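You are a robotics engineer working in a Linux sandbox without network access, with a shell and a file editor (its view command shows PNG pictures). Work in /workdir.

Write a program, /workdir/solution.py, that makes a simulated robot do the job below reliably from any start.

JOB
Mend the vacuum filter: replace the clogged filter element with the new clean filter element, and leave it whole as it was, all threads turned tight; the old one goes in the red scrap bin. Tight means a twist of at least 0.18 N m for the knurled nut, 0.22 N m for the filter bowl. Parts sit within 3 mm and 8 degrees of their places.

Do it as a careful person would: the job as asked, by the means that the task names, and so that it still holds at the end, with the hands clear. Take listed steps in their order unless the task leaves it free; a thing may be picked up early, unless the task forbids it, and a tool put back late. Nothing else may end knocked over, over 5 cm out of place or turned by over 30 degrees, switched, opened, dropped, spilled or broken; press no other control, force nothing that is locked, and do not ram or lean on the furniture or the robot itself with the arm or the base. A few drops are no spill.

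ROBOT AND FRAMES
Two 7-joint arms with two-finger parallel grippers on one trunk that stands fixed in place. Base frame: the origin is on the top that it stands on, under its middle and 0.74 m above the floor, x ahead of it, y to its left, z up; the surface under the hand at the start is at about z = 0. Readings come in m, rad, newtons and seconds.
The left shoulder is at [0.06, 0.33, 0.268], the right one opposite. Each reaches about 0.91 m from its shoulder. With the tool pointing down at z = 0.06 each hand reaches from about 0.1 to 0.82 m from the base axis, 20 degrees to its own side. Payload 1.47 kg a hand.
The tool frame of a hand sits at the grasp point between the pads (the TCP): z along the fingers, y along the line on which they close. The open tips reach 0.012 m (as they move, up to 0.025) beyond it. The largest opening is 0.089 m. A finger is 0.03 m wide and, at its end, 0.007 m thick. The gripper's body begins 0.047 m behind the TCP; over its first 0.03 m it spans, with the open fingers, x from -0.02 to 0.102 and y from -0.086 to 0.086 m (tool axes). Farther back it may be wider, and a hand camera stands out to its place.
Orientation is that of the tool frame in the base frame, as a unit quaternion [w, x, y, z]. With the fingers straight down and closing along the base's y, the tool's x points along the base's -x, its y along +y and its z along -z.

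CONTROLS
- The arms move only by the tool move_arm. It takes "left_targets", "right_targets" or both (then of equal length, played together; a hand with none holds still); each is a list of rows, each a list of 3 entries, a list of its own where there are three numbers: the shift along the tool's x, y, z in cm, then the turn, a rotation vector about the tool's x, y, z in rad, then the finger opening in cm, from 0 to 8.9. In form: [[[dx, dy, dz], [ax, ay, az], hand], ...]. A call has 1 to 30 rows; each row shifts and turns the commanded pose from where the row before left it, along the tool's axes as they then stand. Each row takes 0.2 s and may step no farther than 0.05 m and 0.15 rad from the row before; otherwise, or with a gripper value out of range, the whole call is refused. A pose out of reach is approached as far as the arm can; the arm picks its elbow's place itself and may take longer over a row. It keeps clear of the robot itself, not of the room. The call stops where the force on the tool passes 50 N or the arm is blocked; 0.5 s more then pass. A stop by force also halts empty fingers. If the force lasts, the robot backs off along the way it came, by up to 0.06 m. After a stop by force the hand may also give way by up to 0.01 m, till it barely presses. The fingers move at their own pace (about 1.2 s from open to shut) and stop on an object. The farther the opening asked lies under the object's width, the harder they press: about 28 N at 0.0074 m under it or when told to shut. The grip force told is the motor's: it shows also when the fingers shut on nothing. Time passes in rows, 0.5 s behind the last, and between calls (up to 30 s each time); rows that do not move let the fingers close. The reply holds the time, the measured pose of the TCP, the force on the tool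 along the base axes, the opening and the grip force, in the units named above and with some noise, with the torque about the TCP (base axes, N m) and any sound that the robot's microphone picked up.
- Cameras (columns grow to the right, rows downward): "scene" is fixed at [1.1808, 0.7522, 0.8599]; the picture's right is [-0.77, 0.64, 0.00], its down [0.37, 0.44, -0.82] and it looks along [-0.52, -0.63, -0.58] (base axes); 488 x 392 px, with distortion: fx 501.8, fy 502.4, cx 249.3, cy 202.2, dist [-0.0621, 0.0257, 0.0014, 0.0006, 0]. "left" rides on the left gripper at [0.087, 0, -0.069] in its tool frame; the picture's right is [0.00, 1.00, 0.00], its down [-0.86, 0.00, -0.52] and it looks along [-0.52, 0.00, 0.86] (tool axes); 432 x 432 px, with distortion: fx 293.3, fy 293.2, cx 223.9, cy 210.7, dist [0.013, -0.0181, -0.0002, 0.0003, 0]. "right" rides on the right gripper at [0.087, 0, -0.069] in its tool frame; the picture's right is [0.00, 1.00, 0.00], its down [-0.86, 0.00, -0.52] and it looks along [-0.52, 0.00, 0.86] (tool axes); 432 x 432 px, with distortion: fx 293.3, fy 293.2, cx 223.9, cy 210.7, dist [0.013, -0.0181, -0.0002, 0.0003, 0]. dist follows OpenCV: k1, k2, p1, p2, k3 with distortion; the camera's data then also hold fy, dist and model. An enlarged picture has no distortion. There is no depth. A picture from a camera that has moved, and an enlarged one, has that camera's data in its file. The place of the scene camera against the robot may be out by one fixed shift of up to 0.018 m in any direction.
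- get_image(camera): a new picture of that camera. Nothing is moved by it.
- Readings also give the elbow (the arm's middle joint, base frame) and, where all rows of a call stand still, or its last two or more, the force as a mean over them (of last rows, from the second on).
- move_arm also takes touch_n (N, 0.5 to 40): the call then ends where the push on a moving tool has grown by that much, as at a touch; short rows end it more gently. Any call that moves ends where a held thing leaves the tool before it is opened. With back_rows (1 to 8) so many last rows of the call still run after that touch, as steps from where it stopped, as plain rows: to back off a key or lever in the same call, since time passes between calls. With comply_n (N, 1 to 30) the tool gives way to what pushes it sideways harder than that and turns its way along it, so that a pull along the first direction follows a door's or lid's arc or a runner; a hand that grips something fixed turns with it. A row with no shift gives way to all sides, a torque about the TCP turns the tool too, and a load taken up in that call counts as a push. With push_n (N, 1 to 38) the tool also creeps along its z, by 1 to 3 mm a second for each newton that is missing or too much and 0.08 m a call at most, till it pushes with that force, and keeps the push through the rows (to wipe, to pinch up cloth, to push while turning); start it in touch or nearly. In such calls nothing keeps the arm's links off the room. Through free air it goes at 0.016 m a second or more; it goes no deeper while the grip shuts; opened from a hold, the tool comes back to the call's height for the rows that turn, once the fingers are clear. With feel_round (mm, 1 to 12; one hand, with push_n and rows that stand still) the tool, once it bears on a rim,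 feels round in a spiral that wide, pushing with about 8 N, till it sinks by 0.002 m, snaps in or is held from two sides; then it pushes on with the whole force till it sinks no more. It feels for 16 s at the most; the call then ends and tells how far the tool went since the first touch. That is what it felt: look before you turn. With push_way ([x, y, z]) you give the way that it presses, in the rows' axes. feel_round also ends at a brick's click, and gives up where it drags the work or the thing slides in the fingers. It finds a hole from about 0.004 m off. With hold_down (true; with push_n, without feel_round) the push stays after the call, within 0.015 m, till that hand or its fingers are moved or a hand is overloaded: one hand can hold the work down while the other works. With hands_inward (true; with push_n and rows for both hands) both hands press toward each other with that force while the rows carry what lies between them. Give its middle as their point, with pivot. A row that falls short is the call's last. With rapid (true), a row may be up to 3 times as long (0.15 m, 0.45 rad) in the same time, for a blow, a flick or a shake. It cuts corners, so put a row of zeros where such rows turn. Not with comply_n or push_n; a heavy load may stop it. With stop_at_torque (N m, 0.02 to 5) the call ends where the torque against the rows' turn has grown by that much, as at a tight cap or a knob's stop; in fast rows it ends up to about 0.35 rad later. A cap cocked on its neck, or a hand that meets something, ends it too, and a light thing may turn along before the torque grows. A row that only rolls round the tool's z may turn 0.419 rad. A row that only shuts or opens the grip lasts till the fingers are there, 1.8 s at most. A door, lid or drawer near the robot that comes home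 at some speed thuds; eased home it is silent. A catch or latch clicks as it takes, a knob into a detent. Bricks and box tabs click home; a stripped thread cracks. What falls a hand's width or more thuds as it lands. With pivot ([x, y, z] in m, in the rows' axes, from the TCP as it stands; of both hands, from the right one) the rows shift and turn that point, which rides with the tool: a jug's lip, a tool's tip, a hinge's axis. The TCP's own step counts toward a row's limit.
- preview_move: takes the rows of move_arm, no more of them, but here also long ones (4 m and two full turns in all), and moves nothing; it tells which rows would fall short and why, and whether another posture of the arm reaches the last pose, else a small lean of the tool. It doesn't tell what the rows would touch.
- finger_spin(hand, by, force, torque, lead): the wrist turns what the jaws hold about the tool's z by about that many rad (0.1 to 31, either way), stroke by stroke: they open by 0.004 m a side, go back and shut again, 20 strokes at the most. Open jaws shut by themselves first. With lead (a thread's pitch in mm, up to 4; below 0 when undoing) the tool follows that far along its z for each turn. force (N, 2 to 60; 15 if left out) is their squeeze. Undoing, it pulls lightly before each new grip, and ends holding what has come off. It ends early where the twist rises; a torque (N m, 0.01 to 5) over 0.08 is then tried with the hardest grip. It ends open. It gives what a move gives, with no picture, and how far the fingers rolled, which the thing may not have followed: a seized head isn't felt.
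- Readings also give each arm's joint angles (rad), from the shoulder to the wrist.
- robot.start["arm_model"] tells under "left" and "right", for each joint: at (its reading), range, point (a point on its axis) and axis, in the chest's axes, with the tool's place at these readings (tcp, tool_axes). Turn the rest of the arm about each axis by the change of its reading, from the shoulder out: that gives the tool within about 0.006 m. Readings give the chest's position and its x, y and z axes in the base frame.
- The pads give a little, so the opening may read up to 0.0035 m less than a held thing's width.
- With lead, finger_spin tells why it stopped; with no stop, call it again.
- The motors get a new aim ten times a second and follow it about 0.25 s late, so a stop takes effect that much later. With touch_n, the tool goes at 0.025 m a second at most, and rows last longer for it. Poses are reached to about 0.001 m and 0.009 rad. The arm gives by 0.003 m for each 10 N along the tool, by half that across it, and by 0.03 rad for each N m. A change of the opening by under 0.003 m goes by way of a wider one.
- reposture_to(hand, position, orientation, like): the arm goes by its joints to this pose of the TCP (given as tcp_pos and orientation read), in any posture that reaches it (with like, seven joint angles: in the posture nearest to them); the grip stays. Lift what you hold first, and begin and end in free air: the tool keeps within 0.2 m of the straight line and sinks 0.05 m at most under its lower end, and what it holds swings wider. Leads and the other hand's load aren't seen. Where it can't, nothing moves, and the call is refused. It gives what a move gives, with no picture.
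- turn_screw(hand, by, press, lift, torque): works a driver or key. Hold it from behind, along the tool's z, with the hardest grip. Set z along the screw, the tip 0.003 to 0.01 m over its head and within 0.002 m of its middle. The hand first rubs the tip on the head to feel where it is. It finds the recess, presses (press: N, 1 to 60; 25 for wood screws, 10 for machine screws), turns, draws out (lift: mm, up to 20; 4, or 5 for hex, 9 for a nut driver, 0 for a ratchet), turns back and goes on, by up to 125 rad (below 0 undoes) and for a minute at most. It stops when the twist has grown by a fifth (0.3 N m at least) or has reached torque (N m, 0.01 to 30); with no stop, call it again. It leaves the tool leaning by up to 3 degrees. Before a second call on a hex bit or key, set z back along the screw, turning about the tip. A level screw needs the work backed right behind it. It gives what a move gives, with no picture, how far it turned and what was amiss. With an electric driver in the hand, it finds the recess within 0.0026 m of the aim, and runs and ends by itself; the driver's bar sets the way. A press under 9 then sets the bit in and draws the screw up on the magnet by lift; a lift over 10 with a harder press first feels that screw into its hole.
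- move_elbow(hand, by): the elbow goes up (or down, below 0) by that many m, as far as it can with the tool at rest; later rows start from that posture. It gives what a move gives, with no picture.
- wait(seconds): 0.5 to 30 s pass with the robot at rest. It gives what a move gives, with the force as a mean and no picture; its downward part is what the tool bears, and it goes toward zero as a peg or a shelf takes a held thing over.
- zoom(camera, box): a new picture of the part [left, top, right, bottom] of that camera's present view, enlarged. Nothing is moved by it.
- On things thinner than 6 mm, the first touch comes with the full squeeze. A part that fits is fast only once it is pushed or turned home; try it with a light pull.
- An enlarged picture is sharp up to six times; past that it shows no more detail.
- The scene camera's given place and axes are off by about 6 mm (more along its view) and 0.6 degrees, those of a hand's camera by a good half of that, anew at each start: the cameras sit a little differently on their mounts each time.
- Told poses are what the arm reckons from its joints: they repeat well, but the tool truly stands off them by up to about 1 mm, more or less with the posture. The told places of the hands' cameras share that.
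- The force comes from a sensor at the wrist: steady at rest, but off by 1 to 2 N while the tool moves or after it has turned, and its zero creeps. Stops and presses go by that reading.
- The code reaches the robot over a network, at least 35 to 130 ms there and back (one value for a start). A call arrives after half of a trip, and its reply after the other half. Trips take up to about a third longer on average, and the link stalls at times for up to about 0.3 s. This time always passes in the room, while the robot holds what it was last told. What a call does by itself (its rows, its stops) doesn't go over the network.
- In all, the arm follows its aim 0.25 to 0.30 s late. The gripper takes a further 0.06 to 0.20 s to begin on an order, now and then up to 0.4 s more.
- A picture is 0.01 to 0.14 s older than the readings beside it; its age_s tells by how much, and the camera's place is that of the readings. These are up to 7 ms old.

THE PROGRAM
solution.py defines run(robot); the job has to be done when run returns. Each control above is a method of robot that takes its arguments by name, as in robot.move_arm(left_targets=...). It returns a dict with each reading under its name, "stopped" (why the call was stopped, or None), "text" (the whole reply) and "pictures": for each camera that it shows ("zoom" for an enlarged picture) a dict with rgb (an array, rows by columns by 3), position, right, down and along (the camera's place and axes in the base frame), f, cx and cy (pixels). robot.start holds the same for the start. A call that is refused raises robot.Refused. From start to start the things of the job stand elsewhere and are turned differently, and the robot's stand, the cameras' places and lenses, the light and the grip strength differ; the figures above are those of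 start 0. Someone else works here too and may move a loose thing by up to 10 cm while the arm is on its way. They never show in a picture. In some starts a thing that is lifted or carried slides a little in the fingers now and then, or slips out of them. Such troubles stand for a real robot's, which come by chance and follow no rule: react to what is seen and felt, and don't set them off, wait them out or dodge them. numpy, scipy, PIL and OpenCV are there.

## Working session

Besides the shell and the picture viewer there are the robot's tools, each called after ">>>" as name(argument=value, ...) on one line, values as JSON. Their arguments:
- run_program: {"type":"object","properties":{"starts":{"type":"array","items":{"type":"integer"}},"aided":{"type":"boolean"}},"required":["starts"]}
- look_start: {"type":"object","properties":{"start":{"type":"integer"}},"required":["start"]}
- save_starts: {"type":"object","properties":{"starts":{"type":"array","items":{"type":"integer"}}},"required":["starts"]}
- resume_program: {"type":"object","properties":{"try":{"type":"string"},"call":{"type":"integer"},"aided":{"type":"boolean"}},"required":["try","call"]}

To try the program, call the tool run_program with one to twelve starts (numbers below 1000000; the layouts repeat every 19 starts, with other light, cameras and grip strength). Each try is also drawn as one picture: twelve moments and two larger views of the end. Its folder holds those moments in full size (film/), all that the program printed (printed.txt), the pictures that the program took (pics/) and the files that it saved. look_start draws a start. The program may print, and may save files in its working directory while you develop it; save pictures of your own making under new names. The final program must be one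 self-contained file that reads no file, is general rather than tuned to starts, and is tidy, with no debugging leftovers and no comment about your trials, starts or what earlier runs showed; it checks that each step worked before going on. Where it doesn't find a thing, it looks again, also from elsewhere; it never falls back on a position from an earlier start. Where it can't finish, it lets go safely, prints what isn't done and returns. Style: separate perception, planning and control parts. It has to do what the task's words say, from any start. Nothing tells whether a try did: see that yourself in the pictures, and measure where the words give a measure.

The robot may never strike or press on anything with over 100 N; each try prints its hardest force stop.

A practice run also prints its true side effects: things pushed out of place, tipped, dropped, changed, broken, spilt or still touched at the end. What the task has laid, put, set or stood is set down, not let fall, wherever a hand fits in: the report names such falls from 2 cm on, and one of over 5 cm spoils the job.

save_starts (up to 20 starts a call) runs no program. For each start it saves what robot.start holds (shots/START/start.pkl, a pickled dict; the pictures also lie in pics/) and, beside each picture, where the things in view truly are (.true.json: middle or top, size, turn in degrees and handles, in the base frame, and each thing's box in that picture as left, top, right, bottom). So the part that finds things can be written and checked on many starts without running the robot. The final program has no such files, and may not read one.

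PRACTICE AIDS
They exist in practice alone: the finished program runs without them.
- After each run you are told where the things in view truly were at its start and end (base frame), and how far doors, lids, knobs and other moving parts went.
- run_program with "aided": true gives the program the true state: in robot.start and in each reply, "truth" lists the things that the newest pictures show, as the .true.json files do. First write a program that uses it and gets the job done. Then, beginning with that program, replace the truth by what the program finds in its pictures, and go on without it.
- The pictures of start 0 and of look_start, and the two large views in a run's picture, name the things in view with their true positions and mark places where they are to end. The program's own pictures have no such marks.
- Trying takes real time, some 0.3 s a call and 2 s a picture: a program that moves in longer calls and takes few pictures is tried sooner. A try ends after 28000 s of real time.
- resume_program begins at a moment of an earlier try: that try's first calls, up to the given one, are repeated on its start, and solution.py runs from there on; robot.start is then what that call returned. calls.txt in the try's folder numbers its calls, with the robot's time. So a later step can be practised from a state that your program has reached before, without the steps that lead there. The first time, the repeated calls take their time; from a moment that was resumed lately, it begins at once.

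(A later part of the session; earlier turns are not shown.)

```bash
cd /workdir && sed -n '331,$p' src/40_job.py
```

```text
    def middle_yaw(self):
        """The yaw over the filter at which the wrist is in the middle of its range."""
        arm = self.arm
        return bearing(arm.side, self.bench.stud) + arm.swing - 1.06 * arm.wrist

    def regrip(self, part, way, expected):
        """Open, wind the wrist back for a stroke that way (+1 undoes), and grip again. Gives the part's height."""
        arm = self.arm
        if arm.gap < 2 * part.radius:
            arm.open(2 * part.radius + 0.011)
        arm.raise_elbow(0.11)
        arm.move(Pose(at(self.bench.stud, arm.pose.pos[2]), self.middle_yaw() - way * STROKE / 2))
        foot_z = self.see_fitted(part, expected)
        pose = self.grip_pose(part, foot_z, arm.pose.yaw)
        if abs(pose.pos[2] - arm.pose.pos[2]) > 0.0012:
            arm.move(pose)
        arm.shut(part)
        return foot_z

    def unscrew(self, part, foot_z):
        """Turn the part off under a light pull, until it follows a lift."""
        arm, stud = self.arm, self.bench.stud
        lead = part.pitch * STROKE / (2 * np.pi)
        heights = []
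        for _ in range(16):
            heights.append(self.regrip(part, 1, foot_z))
            if len(heights) > 2 and heights[-1] - heights[-3] < 0.6 * lead and heights[-1] < part.seat + part.travel / 2:
                arm.finger_spin(by=-2.0, lead=-1000 * part.pitch)
                heights = []
                continue
            start, foot_z = arm.pose, heights[-1] + lead
            slow = [start.screwed(stud, turn, 0) for turn in np.arange(0.06, 0.5, 0.06)] if len(heights) == 1 else []
            end = start.screwed(stud, STROKE, lead)
            arm.move(*slow, (slow or [start])[-1].moved(0.0015 * UP), end.moved(0.0015 * UP), loaded=True)
            if foot_z > part.seat + 0.7 * part.travel:
                if not arm.move(end.moved(0.0065 * UP), step=0.0025, touch_n=4, loaded=True):
                    arm.take(part, Lie(at(arm.place, arm.place[2] - start.pos[2] + heights[-1]), UP))
                    return
            arm.move(end, loaded=True)
        raise Trouble(f"the {part.name} does not come off its thread")

    def take_off(self, part, tilt=0.0):
        """Lift the topmost part off the filter."""
        arm, bench = self.use(self.main), self.bench
        arm.gap = passing_gap(part)
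        pose = self.approach(bench.stud_poses(arm.side, PAD * UP, part.seat + part.hold, arm.balls(), tilt,
                                              -2.4 if part.pitch else arm.swing), "the filter")
        foot_z = self.see_fitted(part, part.seat)
        z = pose.pos[2] + foot_z - part.seat
        if arm.lower(z, 6) and arm.place[2] > z + 0.003:
            raise Lost(part, "is in the way of the fingers")
        if part.pitch:
            self.unscrew(part, foot_z)
        else:
            arm.shut(part)
            arm.take(part, Lie(at(bench.stud, foot_z), UP))
        bench.fitted.remove(part)
        self.withdraw()

    def put_on(self):
        """Bring the held part down over the stud until it rests on its seat or on the start of its thread."""
        arm, bench, part = self.arm, self.bench, self.arm.part
        entry, rest = bench.filter_top(), part.seat + part.travel
        yaw = self.approach(bench.stud_poses(arm.side, arm.grip.foot, rest, arm.balls(), upright_tilt(arm.grip),
                                             2.4 if part.pitch else arm.swing), "the filter").yaw
        self.see_held()
        if regrips(part, arm.grip, 0.0):
            raise Trouble(f"the {part.name} has slid in the fingers")
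        arm.move(pose_with(arm.grip.foot, at(bench.stud, entry + 0.006), yaw, upright_tilt(arm.grip)))
        arm.lower(arm.pose.pos[2] - (entry - rest) - 0.012, 3 if part.pitch else 7)
        if arm.held().foot[2] > rest + 0.0012:
            self.see_held()
        if arm.held().foot[2] > rest + 0.0012 and apart(arm.held().foot, bench.stud) < 0.003:
            arm.move(push_n=8, feel_round=4, loaded=True)
            self.see_held()
        if arm.held().foot[2] > rest + 0.0015:
            raise Trouble(f"the {part.name} does not go on")
        bench.fitted.append(part)
        arm.part = None

    def wind_up(self, part):
        """Turn on in small steps from a fresh grip. True if the part bears well over the twist asked for."""
        arm = self.arm
        rest, twists = arm.read("torque")[2], []
        for _ in range(14):
            arm.move(arm.pose.screwed(self.bench.stud, -0.1, 0), loaded=True)
            twists.append(arm.read("torque")[2] - rest)
            if twists[-1] > 2 * part.tight or len(twists) > 3 and min(twists[-4:]) > 1.3 * part.tight:
                return True
            if len(twists) > 3 and max(twists[-4:]) < 0.8 * part.tight:
                return False
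        arm.finger_spin(by=2.0, torque=1.5 * part.tight, lead=1000 * part.pitch)
        return "torque asked for" in (arm.reading["stopped"] or "")

    def screw_down(self, part):
        """Turn the gripped part down its thread until it is seated and tight."""
        arm, stud = self.arm, self.bench.stud
        lead, high = part.pitch / (2 * np.pi), part.travel
        start = arm.pose.moved(-0.0004 * UP)
        for _ in range(14):
            turn = self.middle_yaw() - STROKE / 2 - start.yaw
            shares = np.linspace(0, 1, int(abs(turn) / (0.14 if start.tilt else 0.41)) + 2)
            stopped = arm.move(*(start.screwed(stud, s * turn, s * np.clip(-high, lead * turn, 0)) for s in shares),
                               loaded=True, stop_at_torque=0.25)
            high = self.regrip(part, -1, part.seat + high + lead * (arm.pose.yaw - start.yaw)) - part.seat
            if stopped and high > 0.0025:
                raise Trouble(f"the {part.name} binds above its seat")
            if (stopped or high < 0.0002) and self.wind_up(part):
                return
            start = arm.pose
        raise Trouble(f"the {part.name} does not get tight")

    # ---- whole steps; each can be taken up again after a trouble

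    def remove(self, part):
        if part in self.bench.fitted:
            self.take_off(part)
        elif part in self.bench.loose and apart(self.bench.loose[part].middle(part), self.bench.stud) < 0.09:
            self.pick_up(part, self.main, 0.0)
        if self.arm.part:
            self.put_aside(self.main)

    def scrap(self):
        if self.bench.is_scrapped():
            return
        if not self.arm.part:
            side, tilt = self.plan_scrapping()
            if OLD in self.bench.fitted:
                self.take_off(OLD, tilt if side == self.main else 0.0)
            self.fetch(OLD, side, tilt)
        self.put_in_bin()

    def install(self, part):
        if part in self.bench.fitted:
            self.take_off(part)
        self.fetch(part, self.main, 0.0)
        self.put_on()
        if part.pitch:
            self.screw_down(part)
        self.arm.open(passing_gap(part))
        self.withdraw()
        if self.see_fitted(part, part.seat, needed=not part.pitch) > part.seat + 0.002:
            raise Lost(part, "is not down on its seat")

    def let_go(self):
        """Get the hand clear; fingers that hold no loose part open first."""
        arm = self.arm
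        if not arm.part and arm.read("finger_force") > 3:
            arm.open(min(float(arm.read("finger_gap")) + 0.015, WIDE_OPEN))
        self.withdraw()

    def stand_clear(self):
        if self.arm.part:
            self.put_aside(self.arm.side)
        self.travel(Pose(self.bench.lookout(self.arm.side, self.arm.place), self.arm.pose.yaw))

    def steps(self):
        return [("find the filter and the scrap bin", self.survey), ("find the clean element", self.find_spare),
                *((f"take off the {part.name}", partial(self.remove, part)) for part in (BOWL, NUT, CAP)),
                ("put the clogged element in the bin", self.scrap),
                *((f"fit the {part.name}", partial(self.install, part)) for part in (NEW, CAP, NUT, BOWL)),
                ("take the hand away", self.stand_clear)]

    def attempt(self, step):
        """Do a step. After a trouble, get clear, find what was lost and take the step up again."""
        for tries in range(1, TRIES + 1):
            try:
                if tries > 1 and self.arm:
                    self.let_go()
                    for part in list(self.bench.lost):
                        self.locate(part)
                return step()
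            except self.troubles as trouble:
                if isinstance(trouble, Lost):
                    self.bench.lose(trouble.part, self.arm.place if trouble.near is None else trouble.near)
                if tries == TRIES:
                    raise

    def give_up(self):
        """Put down what is held, on a free spot or else just where the hand is, and get clear."""
        with suppress(*self.troubles):
            self.let_go()
            self.stand_clear()
        if self.arm.part:
            with suppress(*self.troubles):
                self.arm.lower(0.0, 3)
                self.arm.open(passing_gap(self.arm.part))
                self.withdraw()


def run(robot):
    job = Job(robot)
    steps = job.steps()
    for done, (_, step) in enumerate(steps):
        try:
            job.attempt(step)
        except job.troubles as trouble:
            if job.arm:
                job.give_up()
            print(f"Stopped because {trouble}. Not done: {'; '.join(name for name, _ in steps[done:])}.")
            return
    print("The element is changed, nut and bowl are tight, and the old element is in the bin.")
```

```bash
cd /workdir && sed -n 60,110p src/20_planning.py; cat dev/wrap.py; cat dev/lg.sh; cat dev/mk.sh; cat dev/abuse.py; cat dev/res.py dev/cont.py; dev/build.sh wrap
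```

```text
    tilt = float(np.arctan2(grip.axis[0], -grip.axis[2]))
    return tilt if abs(tilt) > 0.025 else 0.0


def resting_tilt(grip):
    """A tilt at which the part can be put on the table, and by how many quarter turns it is then from upright."""
    tilts = wrapped(upright_tilt(grip) + np.pi / 2 * np.array([0, 1, -1, 2]))
    allowed = np.clip(tilts, TILTS[0] - 0.05, TILTS[-1] + 0.08)
    best = np.argmax(abs(tilts - allowed) < 0.15)
    return round(float(allowed[best]), 6), (0, 1, 1, 2)[best]


def grip_on(part, lie, place, axes):
    """How the part lies in the frame of a tool that stands so, once the fingers have centred it."""
    grip = Lie(((lie.foot - place) @ axes) * [1, 0, 1], unit((lie.axis @ axes) * [1, 0, 1]))
    if part.reversible and abs(upright_tilt(grip) - np.mean(TILTS)) > np.pi / 2:
        return Lie(grip.point(part.height), -grip.axis)
    return grip


def regrips(part, grip, tilt):
    """How often the part has to be put down and taken anew before it is well held, upright at that tilt."""
    slid = grip.point(part.hold) - PAD * UP
    if abs(upright_tilt(grip) - tilt) < 0.1 and abs(slid[0]) < 0.01 and abs(slid[2]) < 0.003 + 0.15 * part.height:
        return 0
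    return 1 + resting_tilt(grip)[1]


def rested(part, lie):
    """How a part comes to rest on the table when it is let go so, just over it."""
    axis = np.sign(lie.axis[2]) * UP if abs(lie.axis[2]) > 0.7 else unit(at(lie.axis, 0))
    lie = lie_about(part, lie.middle(part), axis)
    return lie.moved(-lie.bottom(part) * UP)


def loaded_balls(part, grip, gap):
    """Balls that fill the hand, opened so far, and the part in it."""
    skin = grip.skin(part)
    return np.vstack([hand_balls(gap), np.c_[skin, np.zeros(len(skin))]])


class Bench:
    """What is known of the table and the things on it, and the choice of poses and ways among them."""

    def __init__(self, views, stud):
        self.views, self.stud, self.bin = views, stud, None
        self.fitted = [OLD, CAP, NUT, BOWL]
        self.loose, self.lost = {}, {}
        self.cells = grid((0.35, 0.0), 0.8, 0.005)
        self.bare = bare_table(views, self.cells)
        self.mark(apart(self.cells, stud) < 0.08)


# ---- development logging
import time as _time, traceback as _tb, pickle as _pk
np.set_printoptions(precision=4,suppress=True,linewidth=220)
_log=open('log.txt','w'); _rec=open('rec.pkl','wb')
def _p(*a): print(*a,file=_log,flush=True)
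def _fmt(x):
    if isinstance(x,Lie): return f'Lie{np.round(x.foot*1e3,1)}{np.round(x.axis,2)}'
    if isinstance(x,Pose): return f'Pose{np.round(x.pos*1e3,1)},{x.yaw:.2f},{x.tilt:.2f}'
    if isinstance(x,Part): return x.name
    if isinstance(x,(list,tuple)): return '['+','.join(_fmt(i) for i in x[:4])+']'
    if isinstance(x,(float,np.floating)): return f'{x:.4f}'
    if isinstance(x,np.ndarray): return str(x) if x.size<7 else 'arr'
    return str(x) if isinstance(x,(str,int,bool,np.bool_,type(None))) else '.'
def _trace(owner,name,enter=False):
    f=owner[name] if isinstance(owner,dict) else getattr(owner,name)
    def g(*a,**k):
        if enter and name!='reachable': _p('>>',name,_fmt(a[1:]))
        t=_time.process_time()
        try: r=f(*a,**k)
        except Exception as e:
            if not hasattr(e,'_s'): _p('!!',name,repr(e)); print('!!',name,repr(e)); e._s=1
            raise
        if not enter or r is not None: _p('  =',name,_fmt(a[1][:1] if name=='reachable' else a[1:2]),_fmt(r),f'{_time.process_time()-t:.1f}s')
        if name=='take': _p('  = grip',_fmt(a[0].grip))
        if name=='calibrate': _p('  = stud',a[0].bench.stud,a[0].arm.eye_shift)
        return r
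    if isinstance(owner,dict): owner[name]=g
    else: setattr(owner,name,g)
for _n in list(globals()):
    if _n.startswith('fit_') or _n in('find_filter','find_bin'): _trace(globals(),_n)
for _n in('suspects',): _trace(Bench,_n)
_trace(Arm,'take',True)
for _n,_f in list(vars(Job).items()):
    if callable(_f) and _n not in('__init__','steps','way_to','over','grip_pose','middle_yaw','see_fitted','see_held','see_loose','withdraw','look_round','look_over','turn_round','look_about','approach','travel','let_go','attempt','use','regrip'): _trace(Job,_n,True)
class _Proxy:
    def __init__(s,r): s._r=r; s.Refused=r.Refused; s.start={k:v for k,v in r.start.items() if k!='truth'}; s._n=0; s._T={}
    def __getattr__(s,name):
        def f(**k):
            s._n+=1
            try: r=getattr(s._r,name)(**k)
            except s.Refused as e: _pk.dump((s._n,name,k,str(e)),_rec); _p('   ',s._n,name,'REFUSED',e); raise
            _pk.dump((s._n,name,k,r),_rec); _rec.flush()
            side=k.get('hand') or ('left' if 'left_targets' in k else 'right')
            o={a:b for a,b in k.items() if 'targets' not in a}
            if name=='preview_move':
                if 'every row is in reach' not in r: _p('   ',s._n,'preview',r['text'][:200].replace('\n',' '))
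            elif side+'_tcp_pos' in r:
                g=lambda n:r[side+'_'+n]
                ex={a[:14]:(b[:150] if isinstance(b,str) else b) for a,b in r.items() if not a.startswith(('left','right','chest','stopped in')) and a not in('text','pictures','truth','time_s') and b is not None}
                if 'stopped' in ex: ex['stopped']=ex['stopped'].replace('stopped in row ','').split('; the commanded')[0].replace('the force on the tool changed by as much as was asked','touch').replace('the torque grew by the amount asked','torque')
                _p('   ',s._n,r['time_s'],side[0],name[:11],len(k.get(side+'_targets',[])),o or '',np.round(np.array(g('tcp_pos'))*1e3,1),'F',g('wrist_force'),'Tz',g('torque')[2],'gap',g('finger_gap'),g('finger_force'),'q',np.round(g('joint angles'),1),'el',round(float((np.array(g('elbow'))-SHOULDERS[side])@heading(bearing(side,np.array(g('tcp_pos')))+np.pi/2)),2),ex or '')
            else: _p('   ',s._n,name,o)
            for t in r.get('truth',[]):
                if 'centre' in t:
                    v=(t['centre'],t['tilt'])
                    if s._T.get(t['name'])!=v: _p('        T',t['name'],t['centre'],'tilt',t['tilt'],'yaw',t['yaw'],t['foot_top_z'])
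                    s._T[t['name']]=v
            return {a:b for a,b in r.items() if a!='truth'}
        return f
_run=run
def run(robot):
    _pk.dump((0,'start',{},robot.start),_rec)
    try: _run(_Proxy(robot))
    except Exception:
        _p(_tb.format_exc()); print(_tb.format_exc()[-300:])
#!/bin/bash
d=$(ls -d /workdir/runs/*$1 | tail -1)
grep -v ' zoom \|get_image\|>> take \|= examine\|^  File\|^    [~^a-z]\|^ *[~^]' $d/log.txt | sed "s/move_arm/mv/; s/  */ /g; s/\.0000//g; s/ filter element//" | if [ -z "$Q" ]; then sed 's/ q \[[^]]*\] el [-0-9.]*//'; else cat; fi | uniq | cut -c1-${W:-170}
#!/bin/bash
# mk.sh RUN CALL 'python config'
cd /workdir; r=$(basename $(ls -d runs/*$1 | tail -1))
[ -f dev/states/${r}_$2.pkl ] || python3 dev/state.py $r $2 | tail -1
printf "\n_STATE='${r}_$2'\n$3\n" > dev/cfg.py; dev/build.sh wrap abuse res cont cfg


# ---- development: injected drops, truth-assisted search
_rng=np.random.default_rng(); _drops={}; _PDROP=0.6; _MAXDROP=1; _HELP=True; _step=[0]
_move=Arm.move; _rows=Arm.rows; _arm_now=[None]
def _mv(s,*goals,**k):
    key=(_step[0],s.part)
    far=goals and max(np.linalg.norm(g.pos-s.pose.pos) for g in goals)
    _arm_now[0]=None
    if s.part and far and far>0.04 and 'touch_n' not in k and _drops.get(key,0)<_MAXDROP and _rng.random()<_PDROP*(1 if len(goals)>1 else 0.25):
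        _drops[key]=_drops.get(key,0)+1; _arm_now[0]=s
    return _move(s,*goals,**k)
def _rw(s,poses,gap):
    rows=_rows(s,poses,gap)
    if _arm_now[0] is s:
        _arm_now[0]=None; k=int(_rng.integers(0,max(len(rows)-2,1)))
        rows+= [[[0,0,0],[0,0,0],rows[-1][2]] for _ in range(min(30-len(rows),max(0,k+8-len(rows))))]
        for r in rows[k:k+5]: r[2]=round(200*s.part.radius+0.5,2)
        _p('!! INJECT',s.part.name,k,len(rows))
    return rows
Arm.move=_mv; Arm.rows=_rw
_att=Job.attempt
def _attempt(s,step): _step[0]+=1; return _att(s,step)
Job.attempt=_attempt
_TN={BOWL:'filter bowl',NUT:'knurled nut',CAP:'baffle cap',NEW:'clean filter element',OLD:'clogged filter element'}
_sus=Bench.suspects; _exa=Job.examine; _px=[None]; _ds=open('ds.pkl','wb')
def _suspects(s,views,part,tried=()):
    r=_sus(s,views,part,tried); T=_px[0] and _px[0]._T.get(_TN[part])
    if T:
        e=[int(1e3*apart(p,np.array(T[0]))) for p in r]; _p('## suspects',part.name,T,e); print('## suspects',part.name,T,e)
        _pk.dump(('wide',part.name,T,[{k:v for k,v in vars(w).items() if k!='colours'} for w in views],s.lost[part],s.stud),_ds); _ds.flush()
        if T[0][2]<-0.1: raise RuntimeError('on the floor')
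        if _HELP: return [r[int(np.argmin(e))] if e and min(e)<20 else np.array(T[0])]
    return r
_fa=fit_anyhow
def fit_anyhow(views,part,middle,floor):
    m,lie=_fa(views,part,middle,floor); T=_px[0]._T.get(_TN[part])
    if T:
        _pk.dump(('zoom',part.name,T,[{k:v for k,v in vars(w).items() if k!='colours'} for w in views],middle,floor),_ds); _ds.flush()
        msg=f'## fit {part.name} {m:.2f} err {np.round((lie.middle(part)-T[0])*1e3)} tilt {np.degrees(np.arccos(np.clip(lie.axis[2],-1,1))):.0f} true {T[1]}'
        _p(msg); print(msg)
    return m,lie
_ini=Job.__init__
def _init(s,robot): _px[0]=robot; _ini(s,robot)
Job.__init__=_init; Bench.suspects=_suspects; TRIES=4

def _revive(x,robot,memo):
    r=lambda y:_revive(y,robot,memo)
    if isinstance(x,list): return [r(i) for i in x]
    if not isinstance(x,tuple): return x
    if x[0]=='@part': return {p.name:p for p in(BOWL,NUT,CAP,NEW,OLD)}[x[1]]
    if x[0]=='@robot': return robot
    if x[0]=='@dict': return {r(k):r(v) for k,v in x[1]}
    if x[0]=='@tuple': return tuple(r(i) for i in x[1])
    if x[2] not in memo:
        memo[x[2]]=o=object.__new__(globals()[x[1]]); o.__dict__.update({k:r(v) for k,v in x[3].items()})
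    return memo[x[2]]
def _resume(robot,name):
    n=int(name.split('_')[-1]); _pk.dump((n,'start',{},robot.start),_rec)
    px=_Proxy(robot); px._n=n
    old=_revive(_pk.load(open(f'/workdir/dev/states/{name}.pkl','rb')),px,{})
    px.start=_pk.load(open('/workdir/runs/018_start102/rec.pkl','rb'))[3]
    job=Job(px)
    for s in job.arms: old.arms[s].__dict__={**vars(job.arms[s]),**vars(old.arms[s])}
    job.__dict__.update(vars(old)); return job
def run(robot):
    try: _probe(robot)
    except Exception:
        _p(_tb.format_exc()); print(_tb.format_exc()[-600:])
def _probe(robot):
    job=_resume(robot,_STATE); steps=job.steps()
    if '_px' in globals(): _px[0]=job.arm.robot
    if '_before' in globals(): _before(job)
    for k in _STEPS:
        try: job.attempt(steps[k][1])
        except job.troubles as t: print('STOPPED',steps[k][0],t); return
1727 solution.py
```

>>> run_program(starts=[209,215,213,217])

```text
start 209: the program ran to its end; ended at 562 s after 363 calls; force stops 0; side effects: none; picture: runs/030_start209/film.png
truly, at the start (base frame, m): clean filter element middle [0.459, -0.031, 0.028], turned 105.0 degrees; baffle cap middle [0.58, -0.04, 0.1], turned 180.0 degrees; knurled nut middle [0.58, -0.04, 0.114], turned 180.0 degrees; filter bowl middle [0.58, -0.04, 0.088], turned 180.0 degrees; clogged filter element middle [0.58, -0.04, 0.07], turned -180.0 degrees; red scrap bin top [0.705, 0.075, 0.003], turned 162.0 degrees; leaflet middle [0.621, -0.278, 0.133], turned -173.0 degrees; red scrap bin middle [0.709, 0.088, 0.038], turned 162.0 degrees
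truly, at the end (base frame, m): clean filter element middle [0.58, -0.04, 0.07], turned -148.0 degrees; baffle cap middle [0.58, -0.04, 0.1], turned 35.0 degrees; knurled nut middle [0.58, -0.04, 0.114], turned 43.0 degrees; filter bowl middle [0.58, -0.04, 0.088], turned -50.0 degrees; clogged filter element middle [0.701, 0.069, 0.031], turned 57.0 degrees; red scrap bin top [0.705, 0.075, 0.003], turned 162.0 degrees; red scrap bin middle [0.709, 0.088, 0.038], turned 162.0 degrees; leaflet middle [0.621, -0.278, 0.133], turned -173.0 degrees
!! pick_up Lost('the baffle cap is not where it was')
The element is changed, nut and bowl are tight, and the old element is in the bin.

start 215: the program ran to its end; ended at 586 s after 377 calls; force stops 0; side effects: none; picture: runs/030_start215/film.png
truly, at the start (base frame, m): clean filter element middle [0.441, 0.005, 0.028], turned 81.0 degrees; baffle cap middle [0.58, -0.04, 0.1], turned 180.0 degrees; knurled nut middle [0.58, -0.04, 0.114], turned 180.0 degrees; filter bowl middle [0.58, -0.04, 0.088], turned 180.0 degrees; clogged filter element middle [0.58, -0.04, 0.07], turned -180.0 degrees; red scrap bin top [0.809, -0.001, 0.003], turned -149.0 degrees; leaflet middle [0.703, -0.243, 0.133], turned 171.0 degrees
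truly, at the end (base frame, m): clean filter element middle [0.58, -0.04, 0.07], turned 86.0 degrees; baffle cap middle [0.58, -0.04, 0.1], turned -161.0 degrees; knurled nut middle [0.58, -0.04, 0.114], turned -18.0 degrees; filter bowl middle [0.58, -0.04, 0.088], turned -50.0 degrees; clogged filter element middle [0.801, 0.029, 0.031], turned 155.0 degrees; red scrap bin top [0.809, -0.001, 0.003], turned -149.0 degrees; leaflet middle [0.703, -0.243, 0.133], turned 171.0 degrees; red scrap bin middle [0.803, 0.01, 0.038], turned -149.0 degrees
The element is changed, nut and bowl are tight, and the old element is in the bin.

start 213: the program ran to its end; ended at 529 s after 346 calls; force stops 0; side effects: none; picture: runs/030_start213/film.png
truly, at the start (base frame, m): clean filter element middle [0.244, -0.21, 0.028], turned -163.0 degrees; baffle cap middle [0.29, 0.03, 0.1], turned -90.0 degrees; knurled nut middle [0.29, 0.03, 0.114], turned -90.0 degrees; filter bowl middle [0.29, 0.03, 0.088], turned -90.0 degrees; clogged filter element middle [0.29, 0.03, 0.07], turned -90.0 degrees; leaflet middle [0.522, 0.07, 0.133], turned -100.0 degrees; red scrap bin middle [0.192, 0.195, 0.038], turned -99.0 degrees
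truly, at the end (base frame, m): clean filter element middle [0.29, 0.03, 0.07], turned -138.0 degrees; baffle cap middle [0.29, 0.03, 0.1], turned 48.0 degrees; knurled nut middle [0.29, 0.03, 0.114], turned 120.0 degrees; filter bowl middle [0.29, 0.03, 0.088], turned 54.0 degrees; clogged filter element middle [0.209, 0.193, 0.031], turned 66.0 degrees; red scrap bin top [0.205, 0.193, 0.003], turned -99.0 degrees; leaflet middle [0.522, 0.07, 0.133], turned -100.0 degrees; red scrap bin middle [0.192, 0.195, 0.038], turned -99.0 degrees
The element is changed, nut and bowl are tight, and the old element is in the bin.

start 217: the program ran to its end; ended at 598 s after 399 calls; force stops 0; side effects: none; picture: runs/030_start217/film.png
truly, at the start (base frame, m): clean filter element middle [0.192, -0.131, 0.028], turned -73.0 degrees; baffle cap middle [0.24, -0.02, 0.1], turned -90.0 degrees; knurled nut middle [0.24, -0.02, 0.114], turned -90.0 degrees; filter bowl middle [0.24, -0.02, 0.088], turned -90.0 degrees; clogged filter element middle [0.24, -0.02, 0.07], turned -90.0 degrees; red scrap bin top [0.236, 0.164, 0.003], turned -112.0 degrees; leaflet middle [0.471, -0.115, 0.133], turned -88.0 degrees; red scrap bin middle [0.224, 0.169, 0.038], turned -112.0 degrees
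truly, at the end (base frame, m): clean filter element middle [0.24, -0.02, 0.07], turned -69.0 degrees; baffle cap middle [0.24, -0.019, 0.1], turned 169.0 degrees; knurled nut middle [0.24, -0.02, 0.114], turned 96.0 degrees; filter bowl middle [0.24, -0.02, 0.088], turned 50.0 degrees; clogged filter element middle [0.242, 0.161, 0.031], turned -32.0 degrees; red scrap bin top [0.236, 0.164, 0.003], turned -112.0 degrees; leaflet middle [0.463, -0.129, 0.133], turned -87.0 degrees; red scrap bin middle [0.224, 0.169, 0.038], turned -112.0 degrees
!! pick_up Lost('the baffle cap is not where it was')
!! pick_up Lost('the filter bowl slipped out of the fingers')
The element is changed, nut and bowl are tight, and the old element is in the bin.
```

```bash
cd /workdir && dev/lg.sh 030_start217 | grep -n '!!' ; dev/lg.sh 030_start217 | awk '/slipped/{f=1} f' | head -90; dev/lg.sh 030_start217 | grep -B12 'slipped' | head -30
```

```text
259:!! pick_up Lost('the baffle cap is not where it was')
405:!! pick_up Lost('the filter bowl slipped out of the fingers')
!! pick_up Lost('the filter bowl slipped out of the fingers')
>> locate [filter bowl]
 343 518.2 r mv 4 [ 295. -174.9 310.8] F [0.3, 0.3, 1.2] Tz -0.02 gap 0.0887 0.1 
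 345 521.4 r reposture_t 0 {'hand': 'right', 'position': [0.295, -0.17500000000000002, 0.31], 'orientation': [0.0, 0.9578028709388302, 0.2874259216238762, 0.0], 'like': [
 347 524.6 r reposture_t 0 {'hand': 'right', 'position': [0.295, -0.17500000000000002, 0.31], 'orientation': [0.0, 0.725894898221054, -0.6878056387793325, 0.0], 'like': [
 = suspects [[.,.,.]] [[ 0.2748 -0.1885 0.05 ],[ 0.1148 -0.2965 0.05 ],[ 0.2868 -0.2165 0.03 ],[ 0.0548 -0.0405 0.05 ]] 0.7s
>> examine [filter bowl,[ 0.2748 -0.1885 0.05 ]]
 349 526.5 r mv 1 [ 290.1 -170. 309.9] F [0.4, 0.3, 3.4] Tz -0.12 gap 0.0887 0.0 
 351 529.7 r reposture_t 0 {'hand': 'right', 'position': [0.29, -0.17, 0.31], 'orientation': [0.0, 0.9541763992536934, 0.2992447144182441, 0.0], 'like': [0.524, -0.691, 0
 353 533.0 r reposture_t 0 {'hand': 'right', 'position': [0.29, -0.17, 0.31], 'orientation': [-0.0, 0.2151987354275813, 0.9765702761554695, 0.0], 'like': [0.515, -0.689, 
 = fit_anyhow [filter bowl] [0.6660,Lie[ 277.8 -191.8 0. ][0. 0. 1.]] 1.0s
>> install [filter bowl]
>> fetch [filter bowl,right,0]
>> pick_up [filter bowl,right,0]
 = reachable [[0.0250,Pose[ 277.8 -191.8 83. ],2.97,0.00]] [0.0250,Pose[ 277.8 -191.8 83. ],2.97,0.00] 0.0s
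 = reachable [[0.0250,Pose[ 277.8 -191.8 83. ],2.97,0.00]] [0.0250,Pose[ 277.8 -191.8 83. ],2.97,0.00] 0.1s
 357 535.8 r mv 4 [ 277.7 -192.1 139.8] F [-0.4, 0.2, -0.2] Tz 0.0 gap 0.0748 0.0 
 358 536.6 r mv 1 [ 278.1 -191.8 125.4] F [-0.4, 0.5, 0.1] Tz 0.0 gap 0.0748 0.1 
 = fit_near [filter bowl] [0.7152,Lie[ 277.4 -192. 0. ][-0. 0. 1.]] 0.2s
 360 537.6 r mv 1 [ 278.1 -191.9 125.5] F [-0.5, 0.6, 0.1] Tz 0.0 gap 0.0748 0.0 
 361 540.0 r mv 9 {'touch_n': 4} [ 277.3 -191.9 82.7] F [0.2, -0.3, 0.4] Tz 0.0 gap 0.0748 0.1 
 = fit_near [filter bowl] [0.6228,Lie[ 277. -191.7 0. ][-0. 0. 1.]] 0.2s
 363 541.9 r mv 1 [ 277.3 -191.9 82.8] F [0.0, -0.6, 0.3] Tz 0.0 gap 0.0553 24.2 
 = grip Lie[ 0.2 0. 82.8][ 0. -0. -1.]
 364 543.3 r mv 4 [ 276.8 -192.2 182.7] F [0.4, -0.7, -0.9] Tz 0.0 gap 0.0553 23.9 
>> put_on []
 = reachable [[0.0250,Pose[240.6 -19.4 130.8],3.44,0.00]] [0.0250,Pose[240.6 -19.4 130.8],3.44,0.00] 0.1s
 366 544.5 r mv 2 [ 277.3 -191.7 219.8] F [0.4, -0.4, -0.6] Tz 0.0 gap 0.0553 24.3 
 367 546.8 r mv 8 [239.9 -19.3 219.9] F [-0.8, -0.2, -2.0] Tz 0.04 gap 0.0553 24.3 
 368 547.6 r mv 1 [240.4 -19. 219.3] F [-0.7, 0.3, -1.8] Tz 0.04 gap 0.0553 23.9 
 = fit_held [filter bowl] [0.6401,Lie[240.8 -18.2 136.2][-0. -0. 1.]] 0.4s
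 = grip Lie[-0.5 0. 83.1][ 0. 0. -1.]
 370 548.8 r mv 1 [240.1 -19.4 211.5] F [0.0, -0.4, -2.0] Tz 0.05 gap 0.0553 24.1 
 371 553.1 r mv 18 {'touch_n': 3} [240.1 -20.1 131.1] F [-0.4, -0.6, 0.8] Tz 0.0 gap 0.0553 24.2 {'stopped': '18 (right hand): touch'}
>> screw_down [filter bowl]
 372 556.5 r mv 14 {'stop_at_torque': 0.25} [240.3 -20.5 129.5] F [-1.1, -4.5, 6.5] Tz -0.11 gap 0.0547 23.7 
 373 558.6 r mv 1 [240.4 -20.5 129.5] F [1.2, -0.6, 3.9] Tz -0.14 gap 0.0665 0.1 
 374 562.0 r mv 14 [240. -19.6 129.4] F [-0.3, 0.0, -0.7] Tz 0.01 gap 0.0665 0.1 
 = fit_on_stud [filter bowl] [0.5865,Lie[240.4 -19.4 46.1][-0. -0. 1.]] 0.2s
 376 563.7 r mv 1 [240.1 -20. 129.5] F [0.6, -1.3, -0.2] Tz 0.0 gap 0.0556 25.6 
 377 567.1 r mv 14 {'stop_at_torque': 0.25} [240. -20.1 127.8] F [1.3, 0.4, 5.1] Tz -0.12 gap 0.0556 26.0 
 378 568.3 r mv 1 [240. -20.1 127.7] F [1.3, -0.8, 5.0] Tz -0.15 gap 0.0668 0.0 
 379 571.7 r mv 14 [240.1 -19.4 127.8] F [0.2, -0.4, 0.2] Tz 0.0 gap 0.0668 0.1 
 = fit_on_stud [filter bowl] [0.5546,Lie[240.4 -19.4 44.3][-0. -0. 1.]] 0.2s
 381 573.5 r mv 1 [240.4 -20. 127.8] F [1.3, -2.2, 1.0] Tz -0.02 gap 0.0556 25.8 
 382 576.9 r mv 14 {'stop_at_torque': 0.25} [240.1 -19.8 126.4] F [1.7, -0.3, 4.6] Tz -0.19 gap 0.0556 25.0 
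 383 578.1 r mv 1 [240.2 -19.8 126.3] F [1.4, -0.6, 4.8] Tz -0.15 gap 0.0668 0.1 
 384 581.7 r mv 14 [240.3 -19.5 126.5] F [-0.3, -0.5, -0.7] Tz 0.01 gap 0.0668 0.1 
 = fit_on_stud [filter bowl] [0.5825,Lie[240.4 -19.4 42.6][-0. 0. 1.]] 0.2s
 386 583.4 r mv 1 [240.3 -20. 126.4] F [1.2, -2.6, 0.6] Tz -0.01 gap 0.0556 24.9 
 387 585.7 r mv 14 {'stop_at_torque': 0.25} [240.6 -19.6 126.2] F [2.6, 0.7, 6.9] Tz -0.47 gap 0.0556 25.0 {'stopped': '9 (right hand): torque'}
 388 587.0 r mv 1 [240.3 -20.2 125.7] F [2.0, -0.3, 6.3] Tz -0.21 gap 0.0668 0.0 
 389 589.0 r mv 7 [240. -20.4 125.6] F [-0.3, 0.4, 0.2] Tz -0.01 gap 0.0668 0.1 
 = fit_on_stud [filter bowl] [0.5621,Lie[240.4 -19.4 41.7][-0. -0. 1.]] 0.2s
 391 590.1 r mv 1 [240.1 -20.3 124.2] F [-0.1, 0.3, 0.4] Tz 0.0 gap 0.0668 0.0 
 392 591.5 r mv 1 [240.1 -20.3 124.3] F [-0.1, -0.1, 0.6] Tz 0.01 gap 0.0556 25.1 
>> wind_up [filter bowl]
 393 592.3 r mv 1 [240.1 -20.3 124.3] F [0.5, 0.0, 0.4] Tz 0.32 gap 0.0556 25.3 
 394 593.1 r mv 1 [240.1 -20.3 124.2] F [0.2, 0.5, 0.9] Tz 0.37 gap 0.0556 24.6 
 395 593.9 r mv 1 [239.9 -20.3 124.2] F [0.5, -0.2, 1.0] Tz 0.79 gap 0.0556 26.0 
 = wind_up [filter bowl] True 0.0s
 396 595.1 r mv 1 [239.9 -20.3 124.2] F [0.2, 0.0, 0.9] Tz -0.03 gap 0.0748 0.0 
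 397 596.1 r mv 2 [240. -20.6 173. ] F [0.3, 0.3, 1.0] Tz -0.03 gap 0.0748 0.1 
 = fit_on_stud [filter bowl] [0.6486,Lie[240.4 -19.4 42.2][ 0. -0. 1.]] 0.2s
>> stand_clear []
 399 597.8 r mv 4 [239.5 -20.6 308.6] F [0.5, 0.2, 0.6] Tz -0.03 gap 0.0748 0.1 
 = reachable [[0.0250,Pose[ 280. -189.1 83. ],2.97,0.00]] [0.0250,Pose[ 280. -189.1 83. ],2.97,0.00] 0.1s
 333 505.1 r mv 2 [ 259.2 -104.9 150.9] F [1.1, -0.6, 4.5] Tz -0.13 gap 0.0745 0.0 
 334 507.6 r reposture_t 0 {'hand': 'right', 'position': [0.2600298994891373, -0.10425448075387539, 0.1505], 'orientation': [-0.0, -0.05204116897726019, 0.998644940272307
 335 508.6 r mv 2 [ 279.4 -189.3 139.6] F [0.0, -0.4, 0.9] Tz -0.04 gap 0.0745 0.1 
 336 509.4 r mv 1 [ 279.8 -189.3 125.3] F [0.4, -0.4, 1.1] Tz -0.03 gap 0.0745 0.0 
 = fit_near [filter bowl] [0.7141,Lie[ 279.3 -188.6 0. ][-0. -0. 1.]] 0.2s
 338 510.5 r mv 1 [ 279. -188.3 125.4] F [0.4, -0.5, 1.3] Tz -0.03 gap 0.0745 0.1 
 339 512.9 r mv 9 {'touch_n': 4} [ 279.1 -188.1 83.1] F [-0.2, 0.6, 0.0] Tz 0.0 gap 0.0745 0.1 
 = fit_near [filter bowl] [0.6176,Lie[ 279.3 -188.6 -0. ][-0. 0. 1.]] 0.2s
 341 514.7 r mv 1 [ 279.1 -188.2 83.2] F [-0.2, 0.4, 0.1] Tz 0.0 gap 0.0553 25.5 
 = grip Lie[-0. -0. 83.2][-0. -0. -1.]
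 342 516.6 r mv 5 [ 278.8 -188.5 183.3] F [-0.6, 0.0, -0.3] Tz 0.0 gap 0.0452 0.1 {'stopped': '5 (right hand): the held thing left the tool'}
!! pick_up Lost('the filter bowl slipped out of the fingers')
```

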